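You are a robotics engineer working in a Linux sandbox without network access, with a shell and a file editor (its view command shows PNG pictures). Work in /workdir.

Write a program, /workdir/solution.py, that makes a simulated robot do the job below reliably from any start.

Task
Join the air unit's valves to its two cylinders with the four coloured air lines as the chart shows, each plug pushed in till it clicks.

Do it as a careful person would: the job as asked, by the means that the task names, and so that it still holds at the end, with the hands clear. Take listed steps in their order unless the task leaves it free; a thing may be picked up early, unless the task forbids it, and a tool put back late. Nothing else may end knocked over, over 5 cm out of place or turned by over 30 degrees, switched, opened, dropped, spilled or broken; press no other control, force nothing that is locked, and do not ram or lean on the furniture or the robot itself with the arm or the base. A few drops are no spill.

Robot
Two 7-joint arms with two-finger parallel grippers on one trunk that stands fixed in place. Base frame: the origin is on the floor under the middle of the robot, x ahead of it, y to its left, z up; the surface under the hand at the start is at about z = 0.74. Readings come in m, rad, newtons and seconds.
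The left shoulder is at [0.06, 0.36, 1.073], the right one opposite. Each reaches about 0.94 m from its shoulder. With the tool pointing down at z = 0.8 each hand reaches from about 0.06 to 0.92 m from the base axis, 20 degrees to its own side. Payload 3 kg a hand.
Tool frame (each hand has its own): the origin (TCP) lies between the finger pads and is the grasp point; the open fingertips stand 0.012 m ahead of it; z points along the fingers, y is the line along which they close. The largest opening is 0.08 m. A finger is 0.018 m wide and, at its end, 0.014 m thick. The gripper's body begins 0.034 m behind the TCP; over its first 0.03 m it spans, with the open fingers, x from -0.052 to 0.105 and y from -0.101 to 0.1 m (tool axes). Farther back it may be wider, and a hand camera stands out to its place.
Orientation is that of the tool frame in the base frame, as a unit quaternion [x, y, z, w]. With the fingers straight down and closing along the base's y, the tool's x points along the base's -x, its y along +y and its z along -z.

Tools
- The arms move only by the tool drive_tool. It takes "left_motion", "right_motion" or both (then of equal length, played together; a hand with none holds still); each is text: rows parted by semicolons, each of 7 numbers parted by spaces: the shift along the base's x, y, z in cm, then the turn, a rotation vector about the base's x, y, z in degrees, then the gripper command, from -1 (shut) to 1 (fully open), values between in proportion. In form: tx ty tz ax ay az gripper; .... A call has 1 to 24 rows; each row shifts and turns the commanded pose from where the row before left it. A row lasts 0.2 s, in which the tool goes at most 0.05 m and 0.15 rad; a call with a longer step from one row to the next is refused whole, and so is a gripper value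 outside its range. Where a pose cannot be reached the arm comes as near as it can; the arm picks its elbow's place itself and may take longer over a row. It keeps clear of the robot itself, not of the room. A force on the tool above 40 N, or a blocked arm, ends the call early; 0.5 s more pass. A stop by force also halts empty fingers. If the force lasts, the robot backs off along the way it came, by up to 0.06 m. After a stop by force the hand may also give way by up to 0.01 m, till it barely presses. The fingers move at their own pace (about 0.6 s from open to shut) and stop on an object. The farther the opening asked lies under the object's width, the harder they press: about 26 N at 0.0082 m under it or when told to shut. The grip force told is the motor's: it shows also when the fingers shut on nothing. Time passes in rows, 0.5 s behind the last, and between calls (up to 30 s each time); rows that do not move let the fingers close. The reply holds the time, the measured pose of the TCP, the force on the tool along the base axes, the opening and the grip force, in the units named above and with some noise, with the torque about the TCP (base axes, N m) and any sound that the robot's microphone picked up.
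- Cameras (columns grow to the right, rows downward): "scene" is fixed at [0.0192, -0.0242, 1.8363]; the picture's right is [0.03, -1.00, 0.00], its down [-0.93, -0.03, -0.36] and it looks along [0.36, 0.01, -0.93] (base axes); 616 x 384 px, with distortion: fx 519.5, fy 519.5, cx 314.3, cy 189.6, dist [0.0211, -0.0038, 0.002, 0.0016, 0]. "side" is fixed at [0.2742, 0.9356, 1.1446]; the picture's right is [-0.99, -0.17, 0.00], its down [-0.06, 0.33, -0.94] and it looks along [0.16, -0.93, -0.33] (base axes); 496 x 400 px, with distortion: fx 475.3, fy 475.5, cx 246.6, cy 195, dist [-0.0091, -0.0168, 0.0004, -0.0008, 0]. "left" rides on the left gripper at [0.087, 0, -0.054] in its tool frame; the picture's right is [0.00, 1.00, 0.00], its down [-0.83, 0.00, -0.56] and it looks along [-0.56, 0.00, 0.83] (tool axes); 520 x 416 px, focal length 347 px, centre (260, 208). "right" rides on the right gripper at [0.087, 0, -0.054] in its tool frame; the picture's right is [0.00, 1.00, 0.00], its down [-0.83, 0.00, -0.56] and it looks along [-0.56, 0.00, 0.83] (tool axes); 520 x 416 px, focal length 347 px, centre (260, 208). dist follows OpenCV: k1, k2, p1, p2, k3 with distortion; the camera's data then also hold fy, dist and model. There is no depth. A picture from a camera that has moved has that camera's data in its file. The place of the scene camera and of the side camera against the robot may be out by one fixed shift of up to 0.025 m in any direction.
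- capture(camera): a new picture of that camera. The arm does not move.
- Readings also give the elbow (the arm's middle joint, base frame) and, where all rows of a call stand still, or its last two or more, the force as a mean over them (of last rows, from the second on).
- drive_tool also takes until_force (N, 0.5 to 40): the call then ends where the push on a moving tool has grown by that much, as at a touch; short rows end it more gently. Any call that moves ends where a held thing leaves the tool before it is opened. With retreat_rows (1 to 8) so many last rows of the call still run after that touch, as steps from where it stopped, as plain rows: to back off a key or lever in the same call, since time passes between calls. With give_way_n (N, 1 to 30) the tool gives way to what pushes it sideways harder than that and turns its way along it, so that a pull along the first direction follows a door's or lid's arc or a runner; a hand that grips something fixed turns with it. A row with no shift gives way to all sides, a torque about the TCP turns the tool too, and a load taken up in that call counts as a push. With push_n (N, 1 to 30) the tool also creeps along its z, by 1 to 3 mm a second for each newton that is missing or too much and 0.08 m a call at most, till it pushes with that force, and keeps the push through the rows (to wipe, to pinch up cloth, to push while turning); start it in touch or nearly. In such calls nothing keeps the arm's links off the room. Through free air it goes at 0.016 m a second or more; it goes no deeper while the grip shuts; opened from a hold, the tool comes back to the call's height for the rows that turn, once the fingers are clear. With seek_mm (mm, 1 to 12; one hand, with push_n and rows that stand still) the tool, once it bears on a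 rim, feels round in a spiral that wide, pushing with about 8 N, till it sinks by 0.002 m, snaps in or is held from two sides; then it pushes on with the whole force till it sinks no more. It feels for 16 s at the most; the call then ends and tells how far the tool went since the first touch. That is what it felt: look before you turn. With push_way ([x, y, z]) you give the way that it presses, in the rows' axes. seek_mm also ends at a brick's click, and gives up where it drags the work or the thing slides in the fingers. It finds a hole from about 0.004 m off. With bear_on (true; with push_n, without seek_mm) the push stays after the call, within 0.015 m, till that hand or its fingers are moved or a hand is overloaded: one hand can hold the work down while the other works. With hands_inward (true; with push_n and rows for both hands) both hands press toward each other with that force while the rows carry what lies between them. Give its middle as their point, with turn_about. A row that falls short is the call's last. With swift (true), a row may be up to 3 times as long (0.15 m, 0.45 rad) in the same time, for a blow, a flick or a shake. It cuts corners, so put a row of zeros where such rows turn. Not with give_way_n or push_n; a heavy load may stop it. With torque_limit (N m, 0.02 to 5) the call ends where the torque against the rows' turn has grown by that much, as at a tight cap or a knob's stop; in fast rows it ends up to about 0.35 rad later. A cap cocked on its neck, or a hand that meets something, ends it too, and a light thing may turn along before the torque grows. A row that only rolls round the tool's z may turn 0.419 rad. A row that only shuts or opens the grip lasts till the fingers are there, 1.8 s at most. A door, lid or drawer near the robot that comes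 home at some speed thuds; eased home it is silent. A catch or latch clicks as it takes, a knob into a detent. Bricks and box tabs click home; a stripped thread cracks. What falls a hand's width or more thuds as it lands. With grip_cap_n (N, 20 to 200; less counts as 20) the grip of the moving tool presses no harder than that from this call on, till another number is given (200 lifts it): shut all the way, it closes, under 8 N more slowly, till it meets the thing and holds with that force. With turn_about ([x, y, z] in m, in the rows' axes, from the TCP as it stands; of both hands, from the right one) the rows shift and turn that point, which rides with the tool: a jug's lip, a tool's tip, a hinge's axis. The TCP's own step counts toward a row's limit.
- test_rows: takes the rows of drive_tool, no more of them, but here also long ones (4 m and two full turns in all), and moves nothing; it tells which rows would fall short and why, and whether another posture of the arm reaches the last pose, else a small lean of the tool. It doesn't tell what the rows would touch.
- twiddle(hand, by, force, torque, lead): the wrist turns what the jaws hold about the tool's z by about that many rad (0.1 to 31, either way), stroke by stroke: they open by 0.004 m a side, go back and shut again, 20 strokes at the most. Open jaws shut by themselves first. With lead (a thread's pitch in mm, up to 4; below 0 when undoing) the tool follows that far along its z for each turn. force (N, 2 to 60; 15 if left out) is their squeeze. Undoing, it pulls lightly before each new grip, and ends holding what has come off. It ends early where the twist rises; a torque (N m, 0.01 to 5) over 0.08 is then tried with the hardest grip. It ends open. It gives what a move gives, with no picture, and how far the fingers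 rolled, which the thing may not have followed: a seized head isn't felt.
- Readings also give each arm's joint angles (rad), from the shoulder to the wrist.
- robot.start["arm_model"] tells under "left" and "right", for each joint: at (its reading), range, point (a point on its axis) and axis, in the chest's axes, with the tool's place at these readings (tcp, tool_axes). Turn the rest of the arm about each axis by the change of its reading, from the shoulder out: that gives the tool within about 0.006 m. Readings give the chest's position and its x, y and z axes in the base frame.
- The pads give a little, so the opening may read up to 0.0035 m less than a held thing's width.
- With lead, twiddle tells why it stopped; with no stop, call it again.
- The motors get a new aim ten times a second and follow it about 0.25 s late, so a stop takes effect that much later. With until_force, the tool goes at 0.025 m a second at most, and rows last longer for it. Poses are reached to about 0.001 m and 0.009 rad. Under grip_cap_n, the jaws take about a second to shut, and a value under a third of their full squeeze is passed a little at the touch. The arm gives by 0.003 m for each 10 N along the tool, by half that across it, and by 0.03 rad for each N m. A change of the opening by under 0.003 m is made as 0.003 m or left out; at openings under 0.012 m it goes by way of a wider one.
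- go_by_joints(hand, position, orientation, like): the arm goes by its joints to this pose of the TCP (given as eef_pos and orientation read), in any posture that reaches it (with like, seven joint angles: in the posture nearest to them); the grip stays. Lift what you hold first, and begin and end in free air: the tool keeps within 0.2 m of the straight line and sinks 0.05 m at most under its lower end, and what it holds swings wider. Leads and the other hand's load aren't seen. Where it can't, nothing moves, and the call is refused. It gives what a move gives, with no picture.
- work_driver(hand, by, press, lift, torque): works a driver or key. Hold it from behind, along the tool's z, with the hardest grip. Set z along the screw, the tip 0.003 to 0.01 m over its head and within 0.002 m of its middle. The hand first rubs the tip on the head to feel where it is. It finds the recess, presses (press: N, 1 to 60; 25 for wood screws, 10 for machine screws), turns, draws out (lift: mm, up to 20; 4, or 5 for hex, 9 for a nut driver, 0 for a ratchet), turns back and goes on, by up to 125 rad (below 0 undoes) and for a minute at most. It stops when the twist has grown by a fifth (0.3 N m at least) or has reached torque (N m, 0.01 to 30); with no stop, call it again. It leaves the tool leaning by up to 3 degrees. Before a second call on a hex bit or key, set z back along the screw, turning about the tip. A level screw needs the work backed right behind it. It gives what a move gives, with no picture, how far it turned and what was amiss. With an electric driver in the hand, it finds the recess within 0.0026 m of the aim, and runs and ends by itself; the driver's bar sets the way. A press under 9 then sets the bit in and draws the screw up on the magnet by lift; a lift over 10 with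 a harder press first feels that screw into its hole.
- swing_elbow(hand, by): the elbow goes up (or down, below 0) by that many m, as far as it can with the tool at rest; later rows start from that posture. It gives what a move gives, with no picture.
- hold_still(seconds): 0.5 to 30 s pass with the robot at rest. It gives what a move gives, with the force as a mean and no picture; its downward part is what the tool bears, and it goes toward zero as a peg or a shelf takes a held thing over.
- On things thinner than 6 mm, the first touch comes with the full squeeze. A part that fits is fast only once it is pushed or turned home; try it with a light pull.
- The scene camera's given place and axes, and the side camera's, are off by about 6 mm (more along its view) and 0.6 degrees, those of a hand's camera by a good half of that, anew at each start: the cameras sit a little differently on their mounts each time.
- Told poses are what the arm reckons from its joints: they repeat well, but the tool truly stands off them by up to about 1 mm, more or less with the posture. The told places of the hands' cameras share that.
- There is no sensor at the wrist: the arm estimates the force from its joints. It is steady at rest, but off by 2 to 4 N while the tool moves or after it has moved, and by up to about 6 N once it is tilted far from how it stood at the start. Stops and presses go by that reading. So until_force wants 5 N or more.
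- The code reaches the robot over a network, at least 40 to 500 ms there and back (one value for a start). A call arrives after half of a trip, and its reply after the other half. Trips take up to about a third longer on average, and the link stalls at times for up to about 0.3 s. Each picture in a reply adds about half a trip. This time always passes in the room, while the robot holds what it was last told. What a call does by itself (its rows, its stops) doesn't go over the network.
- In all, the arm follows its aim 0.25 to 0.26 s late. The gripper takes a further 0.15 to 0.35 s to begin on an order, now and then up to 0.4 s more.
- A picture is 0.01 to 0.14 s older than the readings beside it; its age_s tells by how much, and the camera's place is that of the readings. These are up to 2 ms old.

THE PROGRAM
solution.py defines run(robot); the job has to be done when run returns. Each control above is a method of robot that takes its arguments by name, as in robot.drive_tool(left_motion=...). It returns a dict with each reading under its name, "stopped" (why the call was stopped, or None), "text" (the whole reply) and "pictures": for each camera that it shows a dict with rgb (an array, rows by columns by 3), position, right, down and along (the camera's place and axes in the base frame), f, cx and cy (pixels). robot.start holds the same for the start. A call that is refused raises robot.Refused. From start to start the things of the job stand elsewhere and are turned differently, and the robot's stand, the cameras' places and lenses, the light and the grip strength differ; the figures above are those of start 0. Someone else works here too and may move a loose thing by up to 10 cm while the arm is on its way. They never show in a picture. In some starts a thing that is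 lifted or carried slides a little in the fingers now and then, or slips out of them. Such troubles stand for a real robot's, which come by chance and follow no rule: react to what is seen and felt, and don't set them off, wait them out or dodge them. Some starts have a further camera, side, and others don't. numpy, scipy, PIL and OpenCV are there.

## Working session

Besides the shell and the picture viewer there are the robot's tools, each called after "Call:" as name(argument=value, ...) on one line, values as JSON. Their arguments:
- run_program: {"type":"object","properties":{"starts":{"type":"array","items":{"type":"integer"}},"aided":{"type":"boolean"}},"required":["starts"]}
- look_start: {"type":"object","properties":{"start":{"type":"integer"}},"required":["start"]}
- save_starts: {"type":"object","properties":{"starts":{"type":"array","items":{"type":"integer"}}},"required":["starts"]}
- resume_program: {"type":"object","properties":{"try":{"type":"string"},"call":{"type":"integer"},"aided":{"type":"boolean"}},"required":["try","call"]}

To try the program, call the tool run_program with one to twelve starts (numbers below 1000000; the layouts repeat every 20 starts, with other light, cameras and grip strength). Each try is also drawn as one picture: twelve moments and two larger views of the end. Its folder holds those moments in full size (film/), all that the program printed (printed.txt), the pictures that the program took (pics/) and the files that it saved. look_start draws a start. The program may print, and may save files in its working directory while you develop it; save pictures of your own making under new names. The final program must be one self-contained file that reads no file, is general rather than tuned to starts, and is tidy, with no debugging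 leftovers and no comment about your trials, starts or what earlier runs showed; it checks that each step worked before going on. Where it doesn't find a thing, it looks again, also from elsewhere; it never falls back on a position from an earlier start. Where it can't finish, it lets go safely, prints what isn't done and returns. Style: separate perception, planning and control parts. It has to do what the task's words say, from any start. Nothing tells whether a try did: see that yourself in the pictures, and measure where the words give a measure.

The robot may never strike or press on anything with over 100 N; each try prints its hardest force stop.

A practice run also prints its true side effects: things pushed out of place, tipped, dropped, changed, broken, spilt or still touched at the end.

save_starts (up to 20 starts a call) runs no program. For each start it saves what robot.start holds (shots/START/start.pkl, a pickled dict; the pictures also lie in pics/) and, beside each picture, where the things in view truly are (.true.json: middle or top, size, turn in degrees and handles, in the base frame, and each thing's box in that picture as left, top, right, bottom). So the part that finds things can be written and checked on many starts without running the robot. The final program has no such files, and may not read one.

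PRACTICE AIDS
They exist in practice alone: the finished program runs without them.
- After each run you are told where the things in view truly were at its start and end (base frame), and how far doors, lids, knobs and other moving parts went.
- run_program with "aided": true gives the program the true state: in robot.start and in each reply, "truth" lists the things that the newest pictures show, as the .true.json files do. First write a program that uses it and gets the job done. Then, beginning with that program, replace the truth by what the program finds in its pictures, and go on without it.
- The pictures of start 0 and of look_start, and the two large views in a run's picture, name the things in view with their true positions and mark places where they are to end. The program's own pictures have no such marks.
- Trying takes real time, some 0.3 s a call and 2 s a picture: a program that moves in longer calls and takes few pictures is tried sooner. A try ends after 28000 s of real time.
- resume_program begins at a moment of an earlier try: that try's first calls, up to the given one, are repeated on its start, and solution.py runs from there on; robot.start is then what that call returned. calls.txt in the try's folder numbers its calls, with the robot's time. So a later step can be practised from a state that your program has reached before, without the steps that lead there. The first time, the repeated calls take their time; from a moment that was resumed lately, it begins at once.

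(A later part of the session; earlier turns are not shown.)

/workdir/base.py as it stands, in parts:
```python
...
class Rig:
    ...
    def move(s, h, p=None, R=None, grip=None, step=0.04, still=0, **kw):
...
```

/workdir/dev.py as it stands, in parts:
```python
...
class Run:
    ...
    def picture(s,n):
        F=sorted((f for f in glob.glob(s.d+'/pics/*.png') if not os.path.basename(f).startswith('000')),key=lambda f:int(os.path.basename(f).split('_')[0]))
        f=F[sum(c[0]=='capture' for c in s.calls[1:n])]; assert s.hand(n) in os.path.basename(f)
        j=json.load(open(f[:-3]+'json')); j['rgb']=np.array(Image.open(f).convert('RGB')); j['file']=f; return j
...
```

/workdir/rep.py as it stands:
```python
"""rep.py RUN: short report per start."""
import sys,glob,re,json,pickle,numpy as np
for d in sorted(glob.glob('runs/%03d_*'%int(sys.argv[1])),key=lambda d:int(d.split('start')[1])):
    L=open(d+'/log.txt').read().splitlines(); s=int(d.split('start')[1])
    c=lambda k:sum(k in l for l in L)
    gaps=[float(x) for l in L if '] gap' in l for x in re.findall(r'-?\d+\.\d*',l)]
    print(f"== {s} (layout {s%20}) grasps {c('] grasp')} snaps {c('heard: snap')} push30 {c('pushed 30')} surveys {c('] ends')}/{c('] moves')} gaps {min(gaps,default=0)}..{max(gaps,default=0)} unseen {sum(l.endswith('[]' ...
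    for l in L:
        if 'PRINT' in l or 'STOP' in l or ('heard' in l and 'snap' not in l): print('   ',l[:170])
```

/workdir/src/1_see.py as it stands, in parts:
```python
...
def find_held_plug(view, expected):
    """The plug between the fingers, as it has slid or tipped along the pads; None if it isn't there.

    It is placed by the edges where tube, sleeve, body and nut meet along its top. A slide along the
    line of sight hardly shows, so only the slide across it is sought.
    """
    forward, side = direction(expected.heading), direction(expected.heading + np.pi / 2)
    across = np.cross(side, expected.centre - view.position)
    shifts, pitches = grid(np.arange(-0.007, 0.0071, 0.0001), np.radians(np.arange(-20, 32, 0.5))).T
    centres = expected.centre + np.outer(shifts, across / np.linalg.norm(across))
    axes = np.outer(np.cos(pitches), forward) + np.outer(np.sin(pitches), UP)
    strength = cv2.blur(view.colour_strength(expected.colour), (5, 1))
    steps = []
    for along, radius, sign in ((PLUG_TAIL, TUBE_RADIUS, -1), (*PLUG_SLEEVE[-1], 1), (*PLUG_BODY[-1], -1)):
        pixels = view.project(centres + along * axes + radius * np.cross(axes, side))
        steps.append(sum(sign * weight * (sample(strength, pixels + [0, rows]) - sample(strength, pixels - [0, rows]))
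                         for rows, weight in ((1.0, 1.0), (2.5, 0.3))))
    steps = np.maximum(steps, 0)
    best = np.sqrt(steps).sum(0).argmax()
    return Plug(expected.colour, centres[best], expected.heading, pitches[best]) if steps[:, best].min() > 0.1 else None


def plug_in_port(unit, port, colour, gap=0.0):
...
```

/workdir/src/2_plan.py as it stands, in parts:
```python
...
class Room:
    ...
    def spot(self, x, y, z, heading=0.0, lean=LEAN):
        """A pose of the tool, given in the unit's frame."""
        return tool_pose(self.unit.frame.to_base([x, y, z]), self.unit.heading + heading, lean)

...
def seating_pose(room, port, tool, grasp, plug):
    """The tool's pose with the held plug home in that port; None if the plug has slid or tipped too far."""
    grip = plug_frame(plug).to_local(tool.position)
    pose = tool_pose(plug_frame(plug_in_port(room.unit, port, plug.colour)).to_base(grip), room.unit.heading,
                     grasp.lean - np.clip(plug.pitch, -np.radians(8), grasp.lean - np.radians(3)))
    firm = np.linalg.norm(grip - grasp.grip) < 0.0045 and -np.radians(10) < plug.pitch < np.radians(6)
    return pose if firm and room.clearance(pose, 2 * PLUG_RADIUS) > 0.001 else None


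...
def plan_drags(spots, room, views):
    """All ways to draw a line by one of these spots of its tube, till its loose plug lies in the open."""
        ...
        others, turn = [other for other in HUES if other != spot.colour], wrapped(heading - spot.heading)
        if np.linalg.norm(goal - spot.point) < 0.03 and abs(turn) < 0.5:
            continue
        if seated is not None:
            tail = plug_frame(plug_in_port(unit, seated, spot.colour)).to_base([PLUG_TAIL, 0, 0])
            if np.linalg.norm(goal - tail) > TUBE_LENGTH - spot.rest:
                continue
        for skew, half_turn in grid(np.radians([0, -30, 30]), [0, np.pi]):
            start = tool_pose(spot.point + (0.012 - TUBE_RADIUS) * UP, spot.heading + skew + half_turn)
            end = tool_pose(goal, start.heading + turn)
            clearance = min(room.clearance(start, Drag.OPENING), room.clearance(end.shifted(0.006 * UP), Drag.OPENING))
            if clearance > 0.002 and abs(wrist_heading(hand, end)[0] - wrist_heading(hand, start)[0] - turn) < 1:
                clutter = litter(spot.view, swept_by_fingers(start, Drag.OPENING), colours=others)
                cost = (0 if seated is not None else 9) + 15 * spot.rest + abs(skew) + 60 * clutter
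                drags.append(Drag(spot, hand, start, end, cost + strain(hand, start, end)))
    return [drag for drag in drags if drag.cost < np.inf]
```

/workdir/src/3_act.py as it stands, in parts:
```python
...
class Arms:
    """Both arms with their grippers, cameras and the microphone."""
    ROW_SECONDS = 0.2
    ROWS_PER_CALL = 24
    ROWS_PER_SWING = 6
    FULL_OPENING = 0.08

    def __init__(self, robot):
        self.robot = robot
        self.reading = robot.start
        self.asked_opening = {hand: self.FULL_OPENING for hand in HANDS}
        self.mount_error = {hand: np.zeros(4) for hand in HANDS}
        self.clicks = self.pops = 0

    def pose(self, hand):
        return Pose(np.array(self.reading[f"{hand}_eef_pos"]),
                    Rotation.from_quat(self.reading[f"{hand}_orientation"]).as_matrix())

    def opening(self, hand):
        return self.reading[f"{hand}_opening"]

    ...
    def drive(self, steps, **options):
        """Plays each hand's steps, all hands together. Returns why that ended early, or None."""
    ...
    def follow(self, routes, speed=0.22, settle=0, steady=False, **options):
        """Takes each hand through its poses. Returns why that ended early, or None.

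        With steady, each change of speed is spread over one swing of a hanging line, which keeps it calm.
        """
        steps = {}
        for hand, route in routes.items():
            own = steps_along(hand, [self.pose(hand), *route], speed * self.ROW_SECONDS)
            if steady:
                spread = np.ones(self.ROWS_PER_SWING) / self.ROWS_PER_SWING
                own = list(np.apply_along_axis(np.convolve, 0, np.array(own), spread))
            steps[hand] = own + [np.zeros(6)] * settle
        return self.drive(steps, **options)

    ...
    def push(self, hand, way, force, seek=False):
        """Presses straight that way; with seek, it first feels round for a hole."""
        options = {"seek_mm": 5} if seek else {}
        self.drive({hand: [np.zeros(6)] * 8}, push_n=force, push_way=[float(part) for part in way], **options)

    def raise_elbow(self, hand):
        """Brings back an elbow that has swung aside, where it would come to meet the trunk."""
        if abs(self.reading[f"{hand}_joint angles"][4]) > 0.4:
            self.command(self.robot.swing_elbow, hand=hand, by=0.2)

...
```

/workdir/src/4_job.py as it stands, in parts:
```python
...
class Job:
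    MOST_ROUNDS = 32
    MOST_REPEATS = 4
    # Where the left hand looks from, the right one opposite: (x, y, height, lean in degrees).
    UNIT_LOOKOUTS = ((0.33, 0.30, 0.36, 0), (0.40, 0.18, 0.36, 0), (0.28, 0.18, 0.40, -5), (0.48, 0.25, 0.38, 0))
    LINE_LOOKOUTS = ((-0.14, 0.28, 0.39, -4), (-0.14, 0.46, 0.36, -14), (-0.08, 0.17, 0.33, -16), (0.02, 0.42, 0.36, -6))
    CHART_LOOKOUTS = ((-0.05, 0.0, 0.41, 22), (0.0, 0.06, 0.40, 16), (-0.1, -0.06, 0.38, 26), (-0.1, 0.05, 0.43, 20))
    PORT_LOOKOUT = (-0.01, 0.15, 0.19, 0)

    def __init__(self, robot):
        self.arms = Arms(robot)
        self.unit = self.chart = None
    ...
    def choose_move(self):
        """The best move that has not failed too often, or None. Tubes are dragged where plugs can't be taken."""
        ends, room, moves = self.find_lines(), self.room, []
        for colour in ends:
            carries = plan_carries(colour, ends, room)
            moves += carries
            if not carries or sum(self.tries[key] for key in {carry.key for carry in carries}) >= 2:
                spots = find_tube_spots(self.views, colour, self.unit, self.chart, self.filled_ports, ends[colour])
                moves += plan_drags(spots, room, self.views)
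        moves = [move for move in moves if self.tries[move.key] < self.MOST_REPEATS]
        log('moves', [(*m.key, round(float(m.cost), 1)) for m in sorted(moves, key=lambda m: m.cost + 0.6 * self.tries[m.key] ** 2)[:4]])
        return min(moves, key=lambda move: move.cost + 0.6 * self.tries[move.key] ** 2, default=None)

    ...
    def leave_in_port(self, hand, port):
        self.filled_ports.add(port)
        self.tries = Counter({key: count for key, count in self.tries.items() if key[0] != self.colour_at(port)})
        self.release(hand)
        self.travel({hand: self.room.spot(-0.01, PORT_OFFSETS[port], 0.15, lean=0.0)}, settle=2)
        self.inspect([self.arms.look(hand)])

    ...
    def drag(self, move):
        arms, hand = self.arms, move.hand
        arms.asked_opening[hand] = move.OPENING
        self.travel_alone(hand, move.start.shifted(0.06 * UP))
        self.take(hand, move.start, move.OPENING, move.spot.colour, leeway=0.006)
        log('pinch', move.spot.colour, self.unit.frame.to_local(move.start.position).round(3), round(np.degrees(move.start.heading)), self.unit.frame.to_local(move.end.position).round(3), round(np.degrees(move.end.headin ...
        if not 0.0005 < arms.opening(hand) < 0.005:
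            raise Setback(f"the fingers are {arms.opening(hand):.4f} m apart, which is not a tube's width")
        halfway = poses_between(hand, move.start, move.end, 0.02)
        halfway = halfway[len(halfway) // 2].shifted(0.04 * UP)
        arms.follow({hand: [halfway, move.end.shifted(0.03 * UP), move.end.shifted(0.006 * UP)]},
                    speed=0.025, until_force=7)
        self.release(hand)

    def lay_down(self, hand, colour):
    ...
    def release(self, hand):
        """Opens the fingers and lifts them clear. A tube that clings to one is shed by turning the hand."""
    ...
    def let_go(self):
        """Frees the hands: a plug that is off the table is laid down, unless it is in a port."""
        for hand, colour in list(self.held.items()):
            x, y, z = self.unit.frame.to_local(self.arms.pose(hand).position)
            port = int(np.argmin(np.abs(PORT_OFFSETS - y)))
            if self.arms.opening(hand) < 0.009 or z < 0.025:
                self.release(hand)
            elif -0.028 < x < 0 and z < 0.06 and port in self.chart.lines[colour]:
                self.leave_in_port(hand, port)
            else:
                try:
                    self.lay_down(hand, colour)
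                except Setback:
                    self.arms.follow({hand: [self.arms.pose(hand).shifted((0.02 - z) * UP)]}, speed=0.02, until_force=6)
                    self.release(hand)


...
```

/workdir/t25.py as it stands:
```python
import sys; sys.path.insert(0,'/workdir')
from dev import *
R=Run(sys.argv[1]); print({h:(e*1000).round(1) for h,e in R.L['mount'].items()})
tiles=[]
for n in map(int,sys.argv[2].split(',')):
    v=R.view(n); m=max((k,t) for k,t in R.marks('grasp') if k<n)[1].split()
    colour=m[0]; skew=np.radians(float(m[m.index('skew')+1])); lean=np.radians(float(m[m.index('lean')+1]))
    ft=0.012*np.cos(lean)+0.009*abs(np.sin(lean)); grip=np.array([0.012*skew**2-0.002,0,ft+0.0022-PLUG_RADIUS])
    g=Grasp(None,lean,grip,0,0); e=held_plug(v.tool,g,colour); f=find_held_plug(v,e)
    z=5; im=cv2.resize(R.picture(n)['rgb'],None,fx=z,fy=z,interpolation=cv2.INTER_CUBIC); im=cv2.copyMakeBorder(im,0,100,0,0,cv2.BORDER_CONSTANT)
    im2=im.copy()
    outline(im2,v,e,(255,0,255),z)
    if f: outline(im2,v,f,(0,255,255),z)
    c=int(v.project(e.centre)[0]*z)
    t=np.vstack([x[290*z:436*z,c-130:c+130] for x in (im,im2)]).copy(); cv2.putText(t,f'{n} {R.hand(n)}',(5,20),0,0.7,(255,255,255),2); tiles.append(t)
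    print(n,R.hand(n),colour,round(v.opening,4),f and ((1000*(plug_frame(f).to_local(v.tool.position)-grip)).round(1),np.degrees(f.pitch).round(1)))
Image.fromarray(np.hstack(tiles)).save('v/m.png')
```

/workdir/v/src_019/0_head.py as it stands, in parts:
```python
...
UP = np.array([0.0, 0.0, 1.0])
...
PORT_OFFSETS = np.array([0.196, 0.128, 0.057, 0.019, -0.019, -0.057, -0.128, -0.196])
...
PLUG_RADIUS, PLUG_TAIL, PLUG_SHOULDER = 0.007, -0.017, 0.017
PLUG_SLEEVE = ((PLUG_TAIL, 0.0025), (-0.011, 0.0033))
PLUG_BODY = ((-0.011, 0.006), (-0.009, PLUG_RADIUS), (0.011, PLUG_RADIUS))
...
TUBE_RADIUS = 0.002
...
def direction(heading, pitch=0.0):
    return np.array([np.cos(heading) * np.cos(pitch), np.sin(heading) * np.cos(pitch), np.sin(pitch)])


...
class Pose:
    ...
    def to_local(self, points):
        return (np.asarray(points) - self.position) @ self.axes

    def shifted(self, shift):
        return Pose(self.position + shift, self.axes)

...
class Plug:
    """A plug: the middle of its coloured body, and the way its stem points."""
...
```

```bash
cd /workdir && python3 - <<'E'
def sub(f,a,b):
    s=open(f).read(); assert s.count(a)==1,(f,a,s.count(a)); open(f,'w').write(s.replace(a,b))
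# aim lead after a straight push
sub('src/3_act.py','''    FULL_OPENING = 0.08

''','''    FULL_OPENING = 0.08
    GIVE_PER_NEWTON = 0.00036

''')
sub('src/3_act.py','''        self.clicks = self.pops = 0
''','''        self.aim_ahead = {}
        self.clicks = self.pops = 0
''')
sub('src/3_act.py','''            steps[hand] = own + [np.zeros(6)] * settle
''','''            own[0] = own[0] - self.aim_ahead.pop(hand, 0.0)
            steps[hand] = own + [np.zeros(6)] * settle
''')
sub('src/3_act.py','''        """Presses straight that way; with seek, it first feels round for a hole."""
        options = {"seek_mm": 5} if seek else {}
        self.drive({hand: [np.zeros(6)] * 8}, push_n=force, push_way=[float(part) for part in way], **options)
''','''        """Presses straight that way; with seek, it first feels round for a hole.

        A plain push leaves the arm's aim ahead of the tool by as much as the arm gave. The next move takes that back.
        """
        options = {"seek_mm": 5} if seek else {}
        stopped = self.drive({hand: [np.zeros(6)] * 8}, push_n=force, push_way=way.tolist(), **options)
        self.aim_ahead[hand] = 0.0 if seek or stopped else np.r_[self.GIVE_PER_NEWTON * force * way, 0, 0, 0]
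''')
# held plug
sub('src/1_see.py','''    It is placed by the edges where tube, sleeve, body and nut meet along its top. A slide along the
    line of sight hardly shows, so only the slide across it is sought.
''','''    It is placed by the edges where tube, sleeve, body and nut meet along its top; the last may lie below
    the picture. A slide along the line of sight hardly shows, so only the slide across it is sought.
''')
sub('src/1_see.py','''    steps = []
    for along, radius, sign in ((PLUG_TAIL, TUBE_RADIUS, -1), (*PLUG_SLEEVE[-1], 1), (*PLUG_BODY[-1], -1)):
''','''    steps, faintest = [], 0.1
    for along, radius, sign in ((PLUG_TAIL + 0.001, TUBE_RADIUS, -1), (*PLUG_SLEEVE[-1], 1), (*PLUG_BODY[-1], -1)):
''')
sub('src/1_see.py','''    steps = np.maximum(steps, 0)
    best = np.sqrt(steps).sum(0).argmax()
    return Plug(expected.colour, centres[best], expected.heading, pitches[best]) if steps[:, best].min() > 0.1 else None
''','''    steps = np.maximum(steps, 0)
    steps[-1, pixels[:, 1] > len(strength) - 3] = faintest
    best = np.argmax(np.sqrt(steps).sum(0) - pitches ** 2)
    return replace(expected, centre=centres[best], pitch=pitches[best]) if steps[:, best].min() >= faintest else None
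''')
sub('src/2_plan.py','''np.clip(plug.pitch, -np.radians(8), grasp.lean - np.radians(3)))
    firm = np.linalg.norm(grip - grasp.grip) < 0.0045 and -np.radians(10) < plug.pitch < np.radians(6)
''','''np.clip(plug.pitch, -np.radians(12), grasp.lean - np.radians(3)))
    firm = np.linalg.norm(grip - grasp.grip) < 0.0052 and -np.radians(14) < plug.pitch < np.radians(7)
''')
sub('src/2_plan.py','(0.012 - TUBE_RADIUS) * UP','(0.013 - TUBE_RADIUS) * UP')
# move choice
sub('src/4_job.py','''    MOST_ROUNDS = 32
    MOST_REPEATS = 4
''','''    MOST_ROUNDS = 40
''')
sub('src/4_job.py','''        """The best move that has not failed too often, or None. Tubes are dragged where plugs can't be taken."""
''','''        """The best move, or None; each try makes a move dearer. Tubes are dragged where plugs can't be taken."""
''')
sub('src/4_job.py','''                moves += plan_drags(spots, room, self.views)
        moves = [move for move in moves if self.tries[move.key] < self.MOST_REPEATS]
''','''                moves += [replace(drag, cost=drag.cost + 0.8 * self.tries[colour, "drag"])
                          for drag in plan_drags(spots, room, self.views)]
''')
sub('src/4_job.py','''        arms, hand = self.arms, move.hand
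        arms.asked_opening[hand] = move.OPENING
''','''        arms, hand = self.arms, move.hand
        self.tries[move.spot.colour, "drag"] += 1
        arms.asked_opening[hand] = move.OPENING
''')
sub('src/4_job.py','''        """Frees the hands: a plug that is off the table is laid down, unless it is in a port."""
        for hand, colour in list(self.held.items()):
            x, y, z = self.unit.frame.to_local(self.arms.pose(hand).position)
            port = int(np.argmin(np.abs(PORT_OFFSETS - y)))
            if self.arms.opening(hand) < 0.009 or z < 0.025:
                self.release(hand)
            elif -0.028 < x < 0 and z < 0.06 and port in self.chart.lines[colour]:
                self.leave_in_port(hand, port)
            else:
                try:
                    self.lay_down(hand, colour)
                except Setback:
                    self.arms.follow({hand: [self.arms.pose(hand).shifted((0.02 - z) * UP)]}, speed=0.02, until_force=6)
                    self.release(hand)
''','''        """Frees the hands: a plug that is off the table is laid down, unless it has clicked into a port."""
        arms = self.arms
        for hand, colour in list(self.held.items()):
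            x, y, z = self.unit.frame.to_local(arms.pose(hand).position)
            port = int(np.argmin(np.abs(PORT_OFFSETS - y)))
            at_port = -0.04 < x < 0 and z < 0.06 and abs(PORT_OFFSETS[port] - y) < 0.01
            if arms.opening(hand) < 0.009 or z < 0.025 or (at_port and port in self.filled_ports):
                self.release(hand)
                continue
            if at_port:
                arms.follow({hand: [arms.pose(hand).shifted(-0.025 * direction(self.unit.heading))]}, speed=0.03)
            try:
                self.lay_down(hand, colour)
            except Setback:
                height = arms.pose(hand).position[2] - self.unit.table
                arms.follow({hand: [arms.pose(hand).shifted((0.02 - height) * UP)]}, speed=0.02, until_force=6)
                self.release(hand)
''')
E
python3 t25.py 021_start205 185,214,242,271,294,439,464,567; ./build.sh dbg; python3 pm.py 021_start216 25,69 2 1.0; sed -n '/^\[13\]/,/^\[100\]/p' runs/021_start216/log.txt | cut -c1-220 | head -50
```

```text
{'left': array([-3.3, -0.2,  9.4,  1. ]), 'right': array([ -2.9,   2. ,   2.7, -10.5])}
185 left yellow 0.0129 (array([-0.4,  0. , -0.7]), np.float64(-1.0))
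214 right yellow 0.0129 (array([-2.1, -0. , -2.6]), np.float64(-9.5))
242 right yellow 0.0129 (array([-2.3, -0. , -3.2]), np.float64(-11.0))
271 left yellow 0.0129 (array([-0.4, -0. , -0.7]), np.float64(-0.5))
294 left yellow 0.0141 (array([-0.6, -0. , -0. ]), np.float64(-3.5))
439 right yellow 0.0129 (array([-2.3,  0. , -3. ]), np.float64(-11.5))
464 left yellow 0.0129 (array([-0.3,  0. , -0.8]), np.float64(0.5))
567 left yellow 0.0141 (array([-2. ,  0. , -2.4]), np.float64(-9.5))
1485 solution.py
[13] ends {'red': [(0.103, 0.39, -13), (0.113, 0.433, -13)], 'yellow': [(-0.059, 0.276, -20), (-0.043, 0.317, -21)], 'green': [(-0.051, -0.41, 1), (-0.05, -0.453, 2)], 'blue': [(0.137, -0.301, 28), (0.158, -0.34, 28)]}
[13] moves [('green', 'right', False, 5, 4.0), ('blue', 'right', False, 2, 4.4), ('green', 'right', False, 5, 4.4), ('green', 'right', False, 6, 4.7)]
[15] grasp green moved [-1.9 -1. ] skew 0 lean 6 open 0.026 cost 0.0 clear 0.0757
[18] down False [-0.8  0.6 -0.8]
[25] held (array([2.1, 0. , 0.9]), 11.0)
[25] PRINT Setback: the green plug has slid between the fingers
[41] ends {'red': [(0.103, 0.39, -12), (0.113, 0.433, -13)], 'yellow': [(-0.059, 0.276, -20), (-0.044, 0.317, -20)], 'green': [(-0.118, -0.155, -26), (-0.118, -0.053, -2)], 'blue': [(0.137, -0.301, 28), (0.158, -0.34, 28
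[41] moves [('green', 'left', False, 5, 2.9), ('green', 'left', False, 5, 3.3), ('green', 'right', False, 5, 2.8), ('green', 'left', False, 6, 3.4)]
[43] grasp green moved [-2.1 -1.3] skew 0 lean 6 open 0.026 cost 0.0 clear 0.0734
[46] down False [-0.3 -0.5  0.4]
[53] held (array([-0.2, -0. , -0.1]), -1.5)
[55] touch [-7.  -0.5 -1. ] 0 True
[56]     heard: snap
[56] pushed 22 [-1.2 -0.5 -0.5] 1
[64] gap 5 [0.6]
[67] ends {'red': [(0.103, 0.39, -13), (0.113, 0.433, -13)], 'yellow': [(-0.059, 0.276, -20), (-0.044, 0.317, -19)], 'green': [(-0.143, -0.169, -66)], 'blue': [(0.138, -0.301, 28), (0.157, -0.34, 27)]}
[67] moves [('green', 'left', False, 6, 1.0), ('green', 'right', False, 6, 1.1), ('blue', 'right', False, 2, 4.4), ('blue', 'right', False, 2, 4.8)]
[69] grasp green moved [-2.4 -0.9] skew 0 lean 6 open 0.026 cost 0.0 clear 0.0428
[72] down False [ 0.2 -0.1 -0.3]
[74]     STOP stopped in row 6 (left hand): the held thing left the tool; the commanded pose is now the measured one
[74] PRINT Setback: the left hand ended 0.076 m short (stopped in row 6 (left hand): the held thing left the tool; the commanded pose is now the measured one)
[85] gap 5 [0.5]
[88] ends {'red': [(0.102, 0.39, -12), (0.113, 0.433, -13)], 'yellow': [(-0.059, 0.276, -20), (-0.044, 0.317, -21)], 'green': [(-0.105, -0.172, -55)], 'blue': [(0.138, -0.301, 29), (0.158, -0.34, 28)]}
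[88] moves [('green', 'right', False, 6, 0.9), ('green', 'left', False, 6, 1.0), ('blue', 'right', False, 2, 4.4), ('blue', 'right', False, 2, 4.8)]
[90] grasp green moved [-1.3 -0.1] skew 0 lean 6 open 0.026 cost 0.0 clear 0.0083
[93] down False [ 0.3 -0.2 -0.3]
[96] held (array([ 0.2, -0. ,  0.8]), -1.0)
[98] touch [-8.4  0.1 -1.3] 0 True
[99]     heard: snap
[99] pushed 22 [-0.8  0.  -1.3] 1
[107] gap 5 [0.9]
[107] gap 6 [1.2]
[110] ends {'red': [(0.103, 0.39, -13), (0.112, 0.433, -12)], 'yellow': [(-0.059, 0.276, -20), (-0.044, 0.317, -20)], 'blue': [(0.138, -0.301, 30), (0.158, -0.34, 28)]}
[110] moves [('yellow', 'left', False, 4, 4.2), ('blue', 'right', False, 2, 4.4), ('yellow', 'left', False, 4, 4.6), ('yellow', 'left', False, 7, 4.7)]
[112] grasp yellow moved [0.5 1.3] skew 0 lean 6 open 0.026 cost 0.0 clear 0.0464
[115] down False [-0.4 -0.6  0.1]
[122] held (array([-0.3,  0. , -0.1]), -1.5)
[124] touch [-8.4 -0.2 -0.6] 0 True
[125]     heard: snap
[125] pushed 22 [-0.4 -0.6 -0.7] 1
[133] gap 4 [0.5]
[133] gap 5 [0.8]
[133] gap 6 [0.6]
[136] ends {'red': [(0.102, 0.39, -13), (0.113, 0.433, -13)], 'yellow': [(-0.151, -0.194, -81)], 'blue': [(0.137, -0.301, 27), (0.157, -0.34, 27)]}
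[136] moves [('yellow', 'left', False, 7, 1.1), ('yellow', 'right', False, 7, 1.2), ('blue', 'right', False, 2, 4.4), ('blue', 'right', False, 2, 4.8)]
[138] grasp yellow moved [-2.1  0. ] skew 0 lean 6 open 0.026 cost 0.0 clear 0.0232
[141] down False [0.5 0.1 0.1]
[144] held (array([-0.1,  0. , -0.1]), 0.0)
[146] touch [-10.4  -0.7  -0.3] 0 True
[147]     heard: snap
```

Call:
run_program(starts=[205,220,221,222,226,228,233,238,239,245,252,254])

```text
start 205: the program ran to its end; ended at 478 s after 208 calls; force stops 0; side effects: none; picture: runs/022_start205/film.png
truly, at the start (base frame, m): blue air line middle [0.509, -0.15, 0.746]; blue tube plug middle [0.605, -0.125, 0.747], turned -93.0 degrees; blue tube plug middle [0.603, -0.169, 0.747], turned -93.0 degrees; red air line middle [0.415, 0.501, 0.743]; red tube plug middle [0.496, 0.555, 0.747], turned -69.0 degrees; red tube plug middle [0.512, 0.514, 0.747], turned -69.0 degrees; yellow air line middle [0.312, 0.431, 0.743]; yellow tube plug middle [0.409, 0.442, 0.747], turned -96.0 degrees; yellow tube plug middle [0.404, 0.398, 0.747], turned -96.0 degrees; green air line middle [0.501, -0.325, 0.743]; green tube plug middle [0.579, -0.266, 0.747], turned -66.0 degrees; green tube plug middle [0.597, -0.307, 0.747], turned -66.0 degrees; air line chart middle [0.742, 0.121, 0.875], turned -93.0 degrees
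truly, at the end (base frame, m): blue air line middle [0.341, 0.176, 0.762]; blue tube plug middle [0.432, 0.218, 0.782], turned -90.0 degrees; blue tube plug middle [0.432, 0.147, 0.782], turned -90.0 degrees; red air line middle [0.347, 0.198, 0.766]; red tube plug middle [0.432, 0.286, 0.782], turned -91.0 degrees; red tube plug middle [0.431, 0.109, 0.782], turned -90.0 degrees; yellow air line middle [0.347, -0.016, 0.766]; yellow tube plug middle [0.431, 0.071, 0.782], turned -90.0 degrees; yellow tube plug middle [0.431, -0.106, 0.782], turned -90.0 degrees; green air line middle [0.34, -0.001, 0.761]; green tube plug middle [0.432, 0.033, 0.782], turned -90.0 degrees; green tube plug middle [0.431, -0.038, 0.782], turned -90.0 degrees
All four lines are joined as the chart shows.

start 220: the program ran to its end; ended at 693 s after 286 calls; force stops 0; side effects: none; picture: runs/022_start220/film.png
truly, at the start (base frame, m): blue air line middle [0.473, -0.372, 0.743]; blue tube plug middle [0.556, -0.321, 0.747], turned -71.0 degrees; blue tube plug middle [0.57, -0.362, 0.747], turned -71.0 degrees; red air line middle [0.525, 0.463, 0.743]; red tube plug middle [0.617, 0.428, 0.747], turned -124.0 degrees; red tube plug middle [0.592, 0.392, 0.747], turned -124.0 degrees; yellow air line middle [0.363, 0.3, 0.743]; yellow tube plug middle [0.453, 0.338, 0.747], turned -80.0 degrees; yellow tube plug middle [0.461, 0.295, 0.747], turned -80.0 degrees; green air line middle [0.295, -0.468, 0.743]; green tube plug middle [0.381, -0.423, 0.747], turned -75.0 degrees; green tube plug middle [0.392, -0.465, 0.747], turned -75.0 degrees; air line chart middle [0.668, -0.044, 0.875], turned -100.0 degrees
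truly, at the end (base frame, m): blue air line middle [0.341, 0.081, 0.761]; blue tube plug middle [0.432, 0.118, 0.782], turned -90.0 degrees; blue tube plug middle [0.432, 0.047, 0.782], turned -90.0 degrees; red air line middle [0.347, 0.097, 0.766]; red tube plug middle [0.432, 0.186, 0.782], turned -90.0 degrees; red tube plug middle [0.431, 0.009, 0.782], turned -90.0 degrees; yellow air line middle [0.348, -0.115, 0.765]; yellow tube plug middle [0.431, -0.029, 0.782], turned -90.0 degrees; yellow tube plug middle [0.431, -0.206, 0.782], turned -90.0 degrees; green air line middle [0.34, -0.103, 0.76]; green tube plug middle [0.431, -0.067, 0.781], turned -90.0 degrees; green tube plug middle [0.431, -0.138, 0.782], turned -90.0 degrees
Setback: the right hand ended 0.079 m short (no stop was told)
Setback: the yellow plug has slid between the fingers
Setback: the left hand ended 0.181 m short (stopped in row 7 (left hand): the held thing left the tool; the commanded pose is now the measured one)
All four lines are joined as the chart shows.

start 221: the program ran to its end; ended at 472 s after 212 calls; force stops 0; side effects: none; picture: runs/022_start221/film.png
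truly, at the start (base frame, m): blue air line middle [0.526, -0.3, 0.743]; blue tube plug middle [0.624, -0.323, 0.747], turned -125.0 degrees; blue tube plug middle [0.599, -0.359, 0.747], turned -125.0 degrees; red air line middle [0.564, 0.349, 0.743]; red tube plug middle [0.658, 0.375, 0.747], turned -88.0 degrees; red tube plug middle [0.66, 0.331, 0.747], turned -88.0 degrees; yellow air line middle [0.38, 0.331, 0.743]; yellow tube plug middle [0.477, 0.34, 0.747], turned -98.0 degrees; yellow tube plug middle [0.471, 0.296, 0.747], turned -98.0 degrees; green air line middle [0.322, -0.455, 0.743]; green tube plug middle [0.403, -0.401, 0.747], turned -69.0 degrees; green tube plug middle [0.419, -0.442, 0.747], turned -69.0 degrees; air line chart middle [0.768, 0.031, 0.875], turned -102.0 degrees
truly, at the end (base frame, m): blue air line middle [0.392, 0.07, 0.76]; blue tube plug middle [0.481, 0.118, 0.781], turned -90.0 degrees; blue tube plug middle [0.481, 0.047, 0.782], turned -90.0 degrees; red air line middle [0.398, 0.097, 0.765]; red tube plug middle [0.482, 0.186, 0.782], turned -90.0 degrees; red tube plug middle [0.481, 0.009, 0.782], turned -90.0 degrees; yellow air line middle [0.397, -0.116, 0.765]; yellow tube plug middle [0.481, -0.029, 0.782], turned -90.0 degrees; yellow tube plug middle [0.481, -0.206, 0.782], turned -90.0 degrees; green air line middle [0.39, -0.1, 0.76]; green tube plug middle [0.481, -0.067, 0.782], turned -90.0 degrees; green tube plug middle [0.481, -0.138, 0.782], turned -90.0 degrees
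All four lines are joined as the chart shows.

start 222: the program ran to its end; ended at 499 s after 209 calls; force stops 0; side effects: none; picture: runs/022_start222/film.png
truly, at the start (base frame, m): blue air line middle [0.273, -0.245, 0.743]; blue tube plug middle [0.364, -0.28, 0.747], turned -124.0 degrees; blue tube plug middle [0.34, -0.316, 0.747], turned -124.0 degrees; red air line middle [0.471, 0.347, 0.743]; red tube plug middle [0.569, 0.345, 0.747], turned -104.0 degrees; red tube plug middle [0.558, 0.303, 0.747], turned -104.0 degrees; yellow air line middle [0.375, 0.259, 0.743]; yellow tube plug middle [0.469, 0.234, 0.747], turned -118.0 degrees; yellow tube plug middle [0.449, 0.195, 0.747], turned -118.0 degrees; green air line middle [0.294, -0.447, 0.743]; green tube plug middle [0.384, -0.485, 0.747], turned -126.0 degrees; green tube plug middle [0.358, -0.52, 0.747], turned -126.0 degrees; air line chart middle [0.741, -0.071, 0.875], turned -81.0 degrees
truly, at the end (base frame, m): blue air line middle [0.34, -0.019, 0.761]; blue tube plug middle [0.432, 0.018, 0.782], turned -90.0 degrees; blue tube plug middle [0.431, -0.053, 0.782], turned -90.0 degrees; red air line middle [0.347, -0.003, 0.765]; red tube plug middle [0.431, 0.086, 0.782], turned -90.0 degrees; red tube plug middle [0.431, -0.091, 0.782], turned -90.0 degrees; yellow air line middle [0.347, -0.217, 0.766]; yellow tube plug middle [0.431, -0.129, 0.782], turned -90.0 degrees; yellow tube plug middle [0.431, -0.306, 0.782], turned -89.0 degrees; green air line middle [0.34, -0.201, 0.76]; green tube plug middle [0.431, -0.167, 0.782], turned -90.0 degrees; green tube plug middle [0.431, -0.238, 0.782], turned -90.0 degrees
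All four lines are joined as the chart shows.

start 226: the program ran to its end; ended at 582 s after 258 calls; force stops 0; side effects: none; picture: runs/022_start226/film.png
truly, at the start (base frame, m): blue air line middle [0.454, -0.204, 0.743]; blue tube plug middle [0.548, -0.229, 0.747], turned -118.0 degrees; blue tube plug middle [0.528, -0.268, 0.747], turned -118.0 degrees; red air line middle [0.515, 0.421, 0.743]; red tube plug middle [0.578, 0.495, 0.747], turned -53.0 degrees; red tube plug middle [0.605, 0.46, 0.747], turned -53.0 degrees; yellow air line middle [0.665, 0.351, 0.743]; yellow tube plug middle [0.763, 0.35, 0.747], turned -103.0 degrees; yellow tube plug middle [0.753, 0.307, 0.747], turned -103.0 degrees; green air line middle [0.622, -0.291, 0.743]; green tube plug middle [0.716, -0.267, 0.747], turned -89.0 degrees; green tube plug middle [0.717, -0.31, 0.747], turned -89.0 degrees
truly, at the end (base frame, m): blue air line middle [0.491, 0.129, 0.761]; blue tube plug middle [0.582, 0.168, 0.782], turned -90.0 degrees; blue tube plug middle [0.582, 0.097, 0.782], turned -90.0 degrees; red air line middle [0.497, 0.147, 0.765]; red tube plug middle [0.581, 0.236, 0.782], turned -91.0 degrees; red tube plug middle [0.582, 0.059, 0.782], turned -90.0 degrees; yellow air line middle [0.497, -0.067, 0.766]; yellow tube plug middle [0.581, 0.021, 0.782], turned -90.0 degrees; yellow tube plug middle [0.581, -0.156, 0.782], turned -90.0 degrees; green air line middle [0.49, -0.052, 0.761]; green tube plug middle [0.581, -0.017, 0.782], turned -90.0 degrees; green tube plug middle [0.581, -0.088, 0.782], turned -90.0 degrees
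Setback: the left hand ended 0.077 m short (stopped in row 5 (left hand): the held thing left the tool; the commanded pose is now the measured one)
Setback: the yellow plug has slid between the fingers
All four lines are joined as the chart shows.

start 228: the program ran to its end; ended at 489 s after 210 calls; force stops 0; side effects: none; picture: runs/022_start228/film.png
truly, at the start (base frame, m): blue air line middle [0.314, -0.205, 0.743]; blue tube plug middle [0.41, -0.222, 0.747], turned -113.0 degrees; blue tube plug middle [0.393, -0.262, 0.747], turned -113.0 degrees; red air line middle [0.498, 0.465, 0.743]; red tube plug middle [0.595, 0.479, 0.747], turned -95.0 degrees; red tube plug middle [0.591, 0.435, 0.747], turned -95.0 degrees; yellow air line middle [0.554, 0.358, 0.743]; yellow tube plug middle [0.652, 0.361, 0.747], turned -101.0 degrees; yellow tube plug middle [0.644, 0.318, 0.747], turned -101.0 degrees; green air line middle [0.406, -0.357, 0.743]; green tube plug middle [0.503, -0.369, 0.747], turned -110.0 degrees; green tube plug middle [0.487, -0.41, 0.747], turned -110.0 degrees; air line chart middle [0.771, -0.075, 0.875], turned -89.0 degrees; levelling foot middle [0.908, -0.37, 0.775], turned -87.0 degrees; tied tube coil middle [0.9, 0.46, 0.751], turned -160.0 degrees; spare mount bin middle [0.94, -0.4, 0.775], turned -88.0 degrees
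truly, at the end (base frame, m): blue air line middle [0.39, 0.131, 0.761]; blue tube plug middle [0.481, 0.168, 0.782], turned -90.0 degrees; blue tube plug middle [0.481, 0.097, 0.782], turned -90.0 degrees; red air line middle [0.397, 0.147, 0.766]; red tube plug middle [0.481, 0.236, 0.782], turned -90.0 degrees; red tube plug middle [0.481, 0.059, 0.782], turned -90.0 degrees; yellow air line middle [0.397, -0.066, 0.766]; yellow tube plug middle [0.481, 0.021, 0.782], turned -90.0 degrees; yellow tube plug middle [0.481, -0.156, 0.782], turned -90.0 degrees; green air line middle [0.391, -0.051, 0.761]; green tube plug middle [0.481, -0.017, 0.782], turned -90.0 degrees; green tube plug middle [0.481, -0.088, 0.782], turned -90.0 degrees
All four lines are joined as the chart shows.

start 233: the program ran to its end; ended at 543 s after 210 calls; force stops 0; side effects: none; picture: runs/022_start233/film.png
truly, at the start (base frame, m): blue air line middle [0.329, -0.346, 0.743]; blue tube plug middle [0.427, -0.344, 0.747], turned -102.0 degrees; blue tube plug middle [0.417, -0.387, 0.747], turned -102.0 degrees; red air line middle [0.384, 0.263, 0.743]; red tube plug middle [0.466, 0.317, 0.747], turned -70.0 degrees; red tube plug middle [0.481, 0.275, 0.747], turned -70.0 degrees; yellow air line middle [0.526, 0.173, 0.743]; yellow tube plug middle [0.621, 0.196, 0.747], turned -89.0 degrees; yellow tube plug middle [0.621, 0.152, 0.747], turned -89.0 degrees; green air line middle [0.526, -0.518, 0.743]; green tube plug middle [0.622, -0.5, 0.747], turned -93.0 degrees; green tube plug middle [0.619, -0.544, 0.747], turned -93.0 degrees; air line chart middle [0.756, -0.143, 0.875], turned -103.0 degrees
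truly, at the end (base frame, m): blue air line middle [0.391, -0.015, 0.76]; blue tube plug middle [0.481, 0.018, 0.782], turned -90.0 degrees; blue tube plug middle [0.481, -0.053, 0.782], turned -90.0 degrees; red air line middle [0.397, -0.003, 0.767]; red tube plug middle [0.481, 0.086, 0.782], turned -90.0 degrees; red tube plug middle [0.481, -0.091, 0.782], turned -90.0 degrees; yellow air line middle [0.397, -0.217, 0.766]; yellow tube plug middle [0.481, -0.129, 0.782], turned -90.0 degrees; yellow tube plug middle [0.481, -0.306, 0.782], turned -90.0 degrees; green air line middle [0.39, -0.201, 0.761]; green tube plug middle [0.481, -0.167, 0.782], turned -90.0 degrees; green tube plug middle [0.481, -0.238, 0.782], turned -90.0 degrees
All four lines are joined as the chart shows.

start 238: the program ran to its end; ended at 688 s after 315 calls; force stops 0; side effects: none; picture: runs/022_start238/film.png
truly, at the start (base frame, m): blue air line middle [0.493, -0.343, 0.743]; blue tube plug middle [0.592, -0.333, 0.747], turned -103.0 degrees; blue tube plug middle [0.582, -0.376, 0.747], turned -103.0 degrees; red air line middle [0.536, 0.229, 0.745]; red tube plug middle [0.613, 0.227, 0.747], turned -77.0 degrees; red tube plug middle [0.623, 0.184, 0.747], turned -77.0 degrees; yellow air line middle [0.459, 0.326, 0.743]; yellow tube plug middle [0.554, 0.302, 0.747], turned -117.0 degrees; yellow tube plug middle [0.534, 0.263, 0.747], turned -117.0 degrees; green air line middle [0.431, -0.409, 0.743]; green tube plug middle [0.528, -0.419, 0.747], turned -109.0 degrees; green tube plug middle [0.514, -0.461, 0.747], turned -109.0 degrees; air line chart middle [0.745, -0.098, 0.875], turned -82.0 degrees; levelling foot middle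 [0.858, -0.471, 0.775], turned -87.0 degrees; levelling foot middle [0.861, -0.531, 0.775], turned -87.0 degrees; spare mount bin middle [0.89, -0.5, 0.775], turned -88.0 degrees
truly, at the end (base frame, m): blue air line middle [0.341, 0.023, 0.761]; blue tube plug middle [0.431, 0.068, 0.782], turned -90.0 degrees; blue tube plug middle [0.431, -0.003, 0.782], turned -89.0 degrees; red air line middle [0.352, 0.06, 0.765]; red tube plug middle [0.431, 0.136, 0.782], turned -89.0 degrees; red tube plug middle [0.431, -0.041, 0.782], turned -90.0 degrees; yellow air line middle [0.348, -0.165, 0.766]; yellow tube plug middle [0.431, -0.079, 0.782], turned -90.0 degrees; yellow tube plug middle [0.431, -0.256, 0.783], turned -90.0 degrees; green air line middle [0.34, -0.152, 0.761]; green tube plug middle [0.431, -0.117, 0.782], turned -90.0 degrees; green tube plug middle [0.43, -0.188, 0.782], turned -91.0 degrees
Setback: from close by, the red plug is not where it can be taken
Setback: the left hand ended 0.183 m short (no stop was told)
Setback: the left hand ended 0.035 m short (no stop was told)
Setback: the yellow plug has slid between the fingers
Setback: the yellow plug has slid between the fingers
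All four lines are joined as the chart shows.

start 239: the program ran to its end; ended at 440 s after 208 calls; force stops 0; side effects: none; picture: runs/022_start239/film.png
truly, at the start (base frame, m): blue air line middle [0.45, -0.386, 0.743]; blue tube plug middle [0.547, -0.398, 0.747], turned -113.0 degrees; blue tube plug middle [0.53, -0.438, 0.747], turned -113.0 degrees; red air line middle [0.509, 0.392, 0.743]; red tube plug middle [0.598, 0.351, 0.747], turned -128.0 degrees; red tube plug middle [0.571, 0.316, 0.747], turned -128.0 degrees; yellow air line middle [0.573, 0.173, 0.743]; yellow tube plug middle [0.67, 0.187, 0.747], turned -95.0 degrees; yellow tube plug middle [0.667, 0.143, 0.747], turned -95.0 degrees; green air line middle [0.357, -0.551, 0.743]; green tube plug middle [0.442, -0.503, 0.747], turned -73.0 degrees; green tube plug middle [0.454, -0.545, 0.747], turned -73.0 degrees; air line chart middle [0.694, -0.229, 0.875], turned -92.0 degrees
truly, at the end (base frame, m): blue air line middle [0.391, -0.021, 0.761]; blue tube plug middle [0.482, 0.018, 0.782], turned -90.0 degrees; blue tube plug middle [0.481, -0.053, 0.782], turned -90.0 degrees; red air line middle [0.397, -0.002, 0.766]; red tube plug middle [0.481, 0.086, 0.782], turned -90.0 degrees; red tube plug middle [0.481, -0.091, 0.782], turned -90.0 degrees; yellow air line middle [0.397, -0.218, 0.766]; yellow tube plug middle [0.481, -0.129, 0.782], turned -90.0 degrees; yellow tube plug middle [0.481, -0.306, 0.782], turned -90.0 degrees; green air line middle [0.39, -0.201, 0.761]; green tube plug middle [0.481, -0.167, 0.782], turned -90.0 degrees; green tube plug middle [0.481, -0.238, 0.782], turned -90.0 degrees
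All four lines are joined as the chart shows.

start 245: the program ran to its end; ended at 479 s after 208 calls; force stops 0; side effects: none; picture: runs/022_start245/film.png
truly, at the start (base frame, m): blue air line middle [0.509, -0.15, 0.746]; blue tube plug middle [0.605, -0.125, 0.747], turned -93.0 degrees; blue tube plug middle [0.603, -0.169, 0.747], turned -93.0 degrees; red air line middle [0.415, 0.501, 0.743]; red tube plug middle [0.496, 0.555, 0.747], turned -69.0 degrees; red tube plug middle [0.512, 0.514, 0.747], turned -69.0 degrees; yellow air line middle [0.312, 0.431, 0.743]; yellow tube plug middle [0.409, 0.442, 0.747], turned -96.0 degrees; yellow tube plug middle [0.404, 0.398, 0.747], turned -96.0 degrees; green air line middle [0.501, -0.325, 0.743]; green tube plug middle [0.579, -0.266, 0.747], turned -66.0 degrees; green tube plug middle [0.597, -0.307, 0.747], turned -66.0 degrees; air line chart middle [0.742, 0.121, 0.875], turned -93.0 degrees
truly, at the end (base frame, m): blue air line middle [0.341, 0.176, 0.761]; blue tube plug middle [0.432, 0.218, 0.782], turned -90.0 degrees; blue tube plug middle [0.432, 0.147, 0.782], turned -90.0 degrees; red air line middle [0.347, 0.198, 0.766]; red tube plug middle [0.431, 0.286, 0.781], turned -91.0 degrees; red tube plug middle [0.431, 0.109, 0.782], turned -90.0 degrees; yellow air line middle [0.347, -0.017, 0.765]; yellow tube plug middle [0.431, 0.071, 0.782], turned -90.0 degrees; yellow tube plug middle [0.431, -0.106, 0.782], turned -90.0 degrees; green air line middle [0.34, -0.001, 0.761]; green tube plug middle [0.432, 0.033, 0.782], turned -90.0 degrees; green tube plug middle [0.431, -0.038, 0.782], turned -90.0 degrees
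All four lines are joined as the chart shows.

start 252: the program ran to its end; ended at 512 s after 222 calls; force stops 0; side effects: none; picture: runs/022_start252/film.png
truly, at the start (base frame, m): blue air line middle [0.301, -0.396, 0.743]; blue tube plug middle [0.391, -0.36, 0.747], turned -81.0 degrees; blue tube plug middle [0.398, -0.403, 0.747], turned -81.0 degrees; red air line middle [0.397, 0.307, 0.743]; red tube plug middle [0.473, 0.369, 0.747], turned -64.0 degrees; red tube plug middle [0.492, 0.33, 0.747], turned -64.0 degrees; yellow air line middle [0.507, 0.186, 0.747]; yellow tube plug middle [0.589, 0.231, 0.747], turned -67.0 degrees; yellow tube plug middle [0.607, 0.19, 0.747], turned -67.0 degrees; green air line middle [0.501, -0.528, 0.743]; green tube plug middle [0.564, -0.454, 0.747], turned -54.0 degrees; green tube plug middle [0.59, -0.489, 0.747], turned -54.0 degrees; air line chart middle [0.728, -0.097, 0.875], turned -84.0 degrees; tied tube coil middle [0.85, 0.36, 0.751], turned -160.0 degrees
truly, at the end (base frame, m): blue air line middle [0.34, 0.031, 0.761]; blue tube plug middle [0.432, 0.068, 0.782], turned -90.0 degrees; blue tube plug middle [0.431, -0.003, 0.782], turned -90.0 degrees; red air line middle [0.347, 0.047, 0.766]; red tube plug middle [0.432, 0.136, 0.782], turned -90.0 degrees; red tube plug middle [0.431, -0.041, 0.782], turned -90.0 degrees; yellow air line middle [0.347, -0.164, 0.766]; yellow tube plug middle [0.431, -0.079, 0.782], turned -90.0 degrees; yellow tube plug middle [0.431, -0.256, 0.782], turned -90.0 degrees; green air line middle [0.34, -0.15, 0.76]; green tube plug middle [0.431, -0.117, 0.782], turned -90.0 degrees; green tube plug middle [0.431, -0.188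, 0.782], turned -90.0 degrees
Setback: the left hand ended 0.066 m short (no stop was told)
All four lines are joined as the chart shows.

start 254: the program ran to its end; ended at 544 s after 237 calls; force stops 0; side effects: none; picture: runs/022_start254/film.png
truly, at the start (base frame, m): blue air line middle [0.529, -0.269, 0.743]; blue tube plug middle [0.607, -0.211, 0.747], turned -66.0 degrees; blue tube plug middle [0.625, -0.251, 0.747], turned -66.0 degrees; red air line middle [0.512, 0.4, 0.743]; red tube plug middle [0.594, 0.453, 0.747], turned -70.0 degrees; red tube plug middle [0.609, 0.412, 0.747], turned -70.0 degrees; yellow air line middle [0.289, 0.413, 0.743]; yellow tube plug middle [0.387, 0.412, 0.747], turned -103.0 degrees; yellow tube plug middle [0.377, 0.37, 0.747], turned -103.0 degrees; green air line middle [0.429, -0.221, 0.743]; green tube plug middle [0.519, -0.184, 0.747], turned -80.0 degrees; green tube plug middle [0.526, -0.227, 0.747], turned -80.0 degrees; air line chart middle [0.742, 0.121, 0.875], turned -75.0 degrees
truly, at the end (base frame, m): blue air line middle [0.34, 0.18, 0.761]; blue tube plug middle [0.431, 0.218, 0.782], turned -90.0 degrees; blue tube plug middle [0.431, 0.147, 0.782], turned -90.0 degrees; red air line middle [0.348, 0.198, 0.766]; red tube plug middle [0.431, 0.286, 0.782], turned -90.0 degrees; red tube plug middle [0.431, 0.109, 0.782], turned -90.0 degrees; yellow air line middle [0.348, -0.016, 0.765]; yellow tube plug middle [0.431, 0.071, 0.782], turned -90.0 degrees; yellow tube plug middle [0.431, -0.106, 0.782], turned -90.0 degrees; green air line middle [0.341, 0.0, 0.76]; green tube plug middle [0.431, 0.033, 0.782], turned -90.0 degrees; green tube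 plug middle [0.431, -0.038, 0.782], turned -90.0 degrees
Setback: the green plug has slid between the fingers
All four lines are joined as the chart shows.
```

```bash
cd /workdir && python3 rep.py 022
```

```text
== 205 (layout 5) grasps 8 snaps 8 push30 0 surveys 8/8 gaps -1.1..3.9 unseen 0
    [208] PRINT All four lines are joined as the chart shows.
== 220 (layout 0) grasps 10 snaps 8 push30 0 surveys 12/12 gaps -1.3..2.1 unseen 2
    [142] PRINT Setback: the right hand ended 0.079 m short (no stop was told)
    [159] PRINT Setback: the yellow plug has slid between the fingers
    [221]     STOP stopped in row 7 (left hand): the held thing left the tool; the commanded pose is now the measured one
    [221] PRINT Setback: the left hand ended 0.181 m short (stopped in row 7 (left hand): the held thing left the tool; the commanded pose is now the measured one)
    [286] PRINT All four lines are joined as the chart shows.
== 221 (layout 1) grasps 8 snaps 8 push30 1 surveys 8/8 gaps 0.2..1.8 unseen 1
    [212] PRINT All four lines are joined as the chart shows.
== 222 (layout 2) grasps 8 snaps 8 push30 0 surveys 8/8 gaps -0.1..1.4 unseen 2
    [209] PRINT All four lines are joined as the chart shows.
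== 226 (layout 6) grasps 10 snaps 8 push30 0 surveys 10/10 gaps -0.3..1.3 unseen 2
    [94]     STOP stopped in row 5 (left hand): the held thing left the tool; the commanded pose is now the measured one
    [94] PRINT Setback: the left hand ended 0.077 m short (stopped in row 5 (left hand): the held thing left the tool; the commanded pose is now the measured one)
    [191] PRINT Setback: the yellow plug has slid between the fingers
    [258] PRINT All four lines are joined as the chart shows.
== 228 (layout 8) grasps 8 snaps 8 push30 0 surveys 8/8 gaps -0.1..1.4 unseen 2
    [210] PRINT All four lines are joined as the chart shows.
== 233 (layout 13) grasps 8 snaps 8 push30 0 surveys 8/8 gaps 0.1..0.8 unseen 2
    [210] PRINT All four lines are joined as the chart shows.
== 238 (layout 18) grasps 10 snaps 8 push30 3 surveys 17/13 gaps -0.3..2.3 unseen 1
    [144] PRINT Setback: from close by, the red plug is not where it can be taken
    [158] PRINT Setback: the left hand ended 0.183 m short (no stop was told)
    [172] PRINT Setback: the left hand ended 0.035 m short (no stop was told)
    [247] PRINT Setback: the yellow plug has slid between the fingers
    [273] PRINT Setback: the yellow plug has slid between the fingers
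    [315] PRINT All four lines are joined as the chart shows.
== 239 (layout 19) grasps 8 snaps 8 push30 0 surveys 8/8 gaps -0.3..1.0 unseen 1
    [208] PRINT All four lines are joined as the chart shows.
== 245 (layout 5) grasps 8 snaps 8 push30 1 surveys 8/8 gaps -0.6..2.6 unseen 1
    [208] PRINT All four lines are joined as the chart shows.
== 252 (layout 12) grasps 9 snaps 8 push30 0 surveys 9/9 gaps 0.3..1.8 unseen 2
    [90] PRINT Setback: the left hand ended 0.066 m short (no stop was told)
    [222] PRINT All four lines are joined as the chart shows.
== 254 (layout 14) grasps 9 snaps 8 push30 0 surveys 9/9 gaps -0.1..1.1 unseen 1
    [74] PRINT Setback: the green plug has slid between the fingers
    [237] PRINT All four lines are joined as the chart shows.
```

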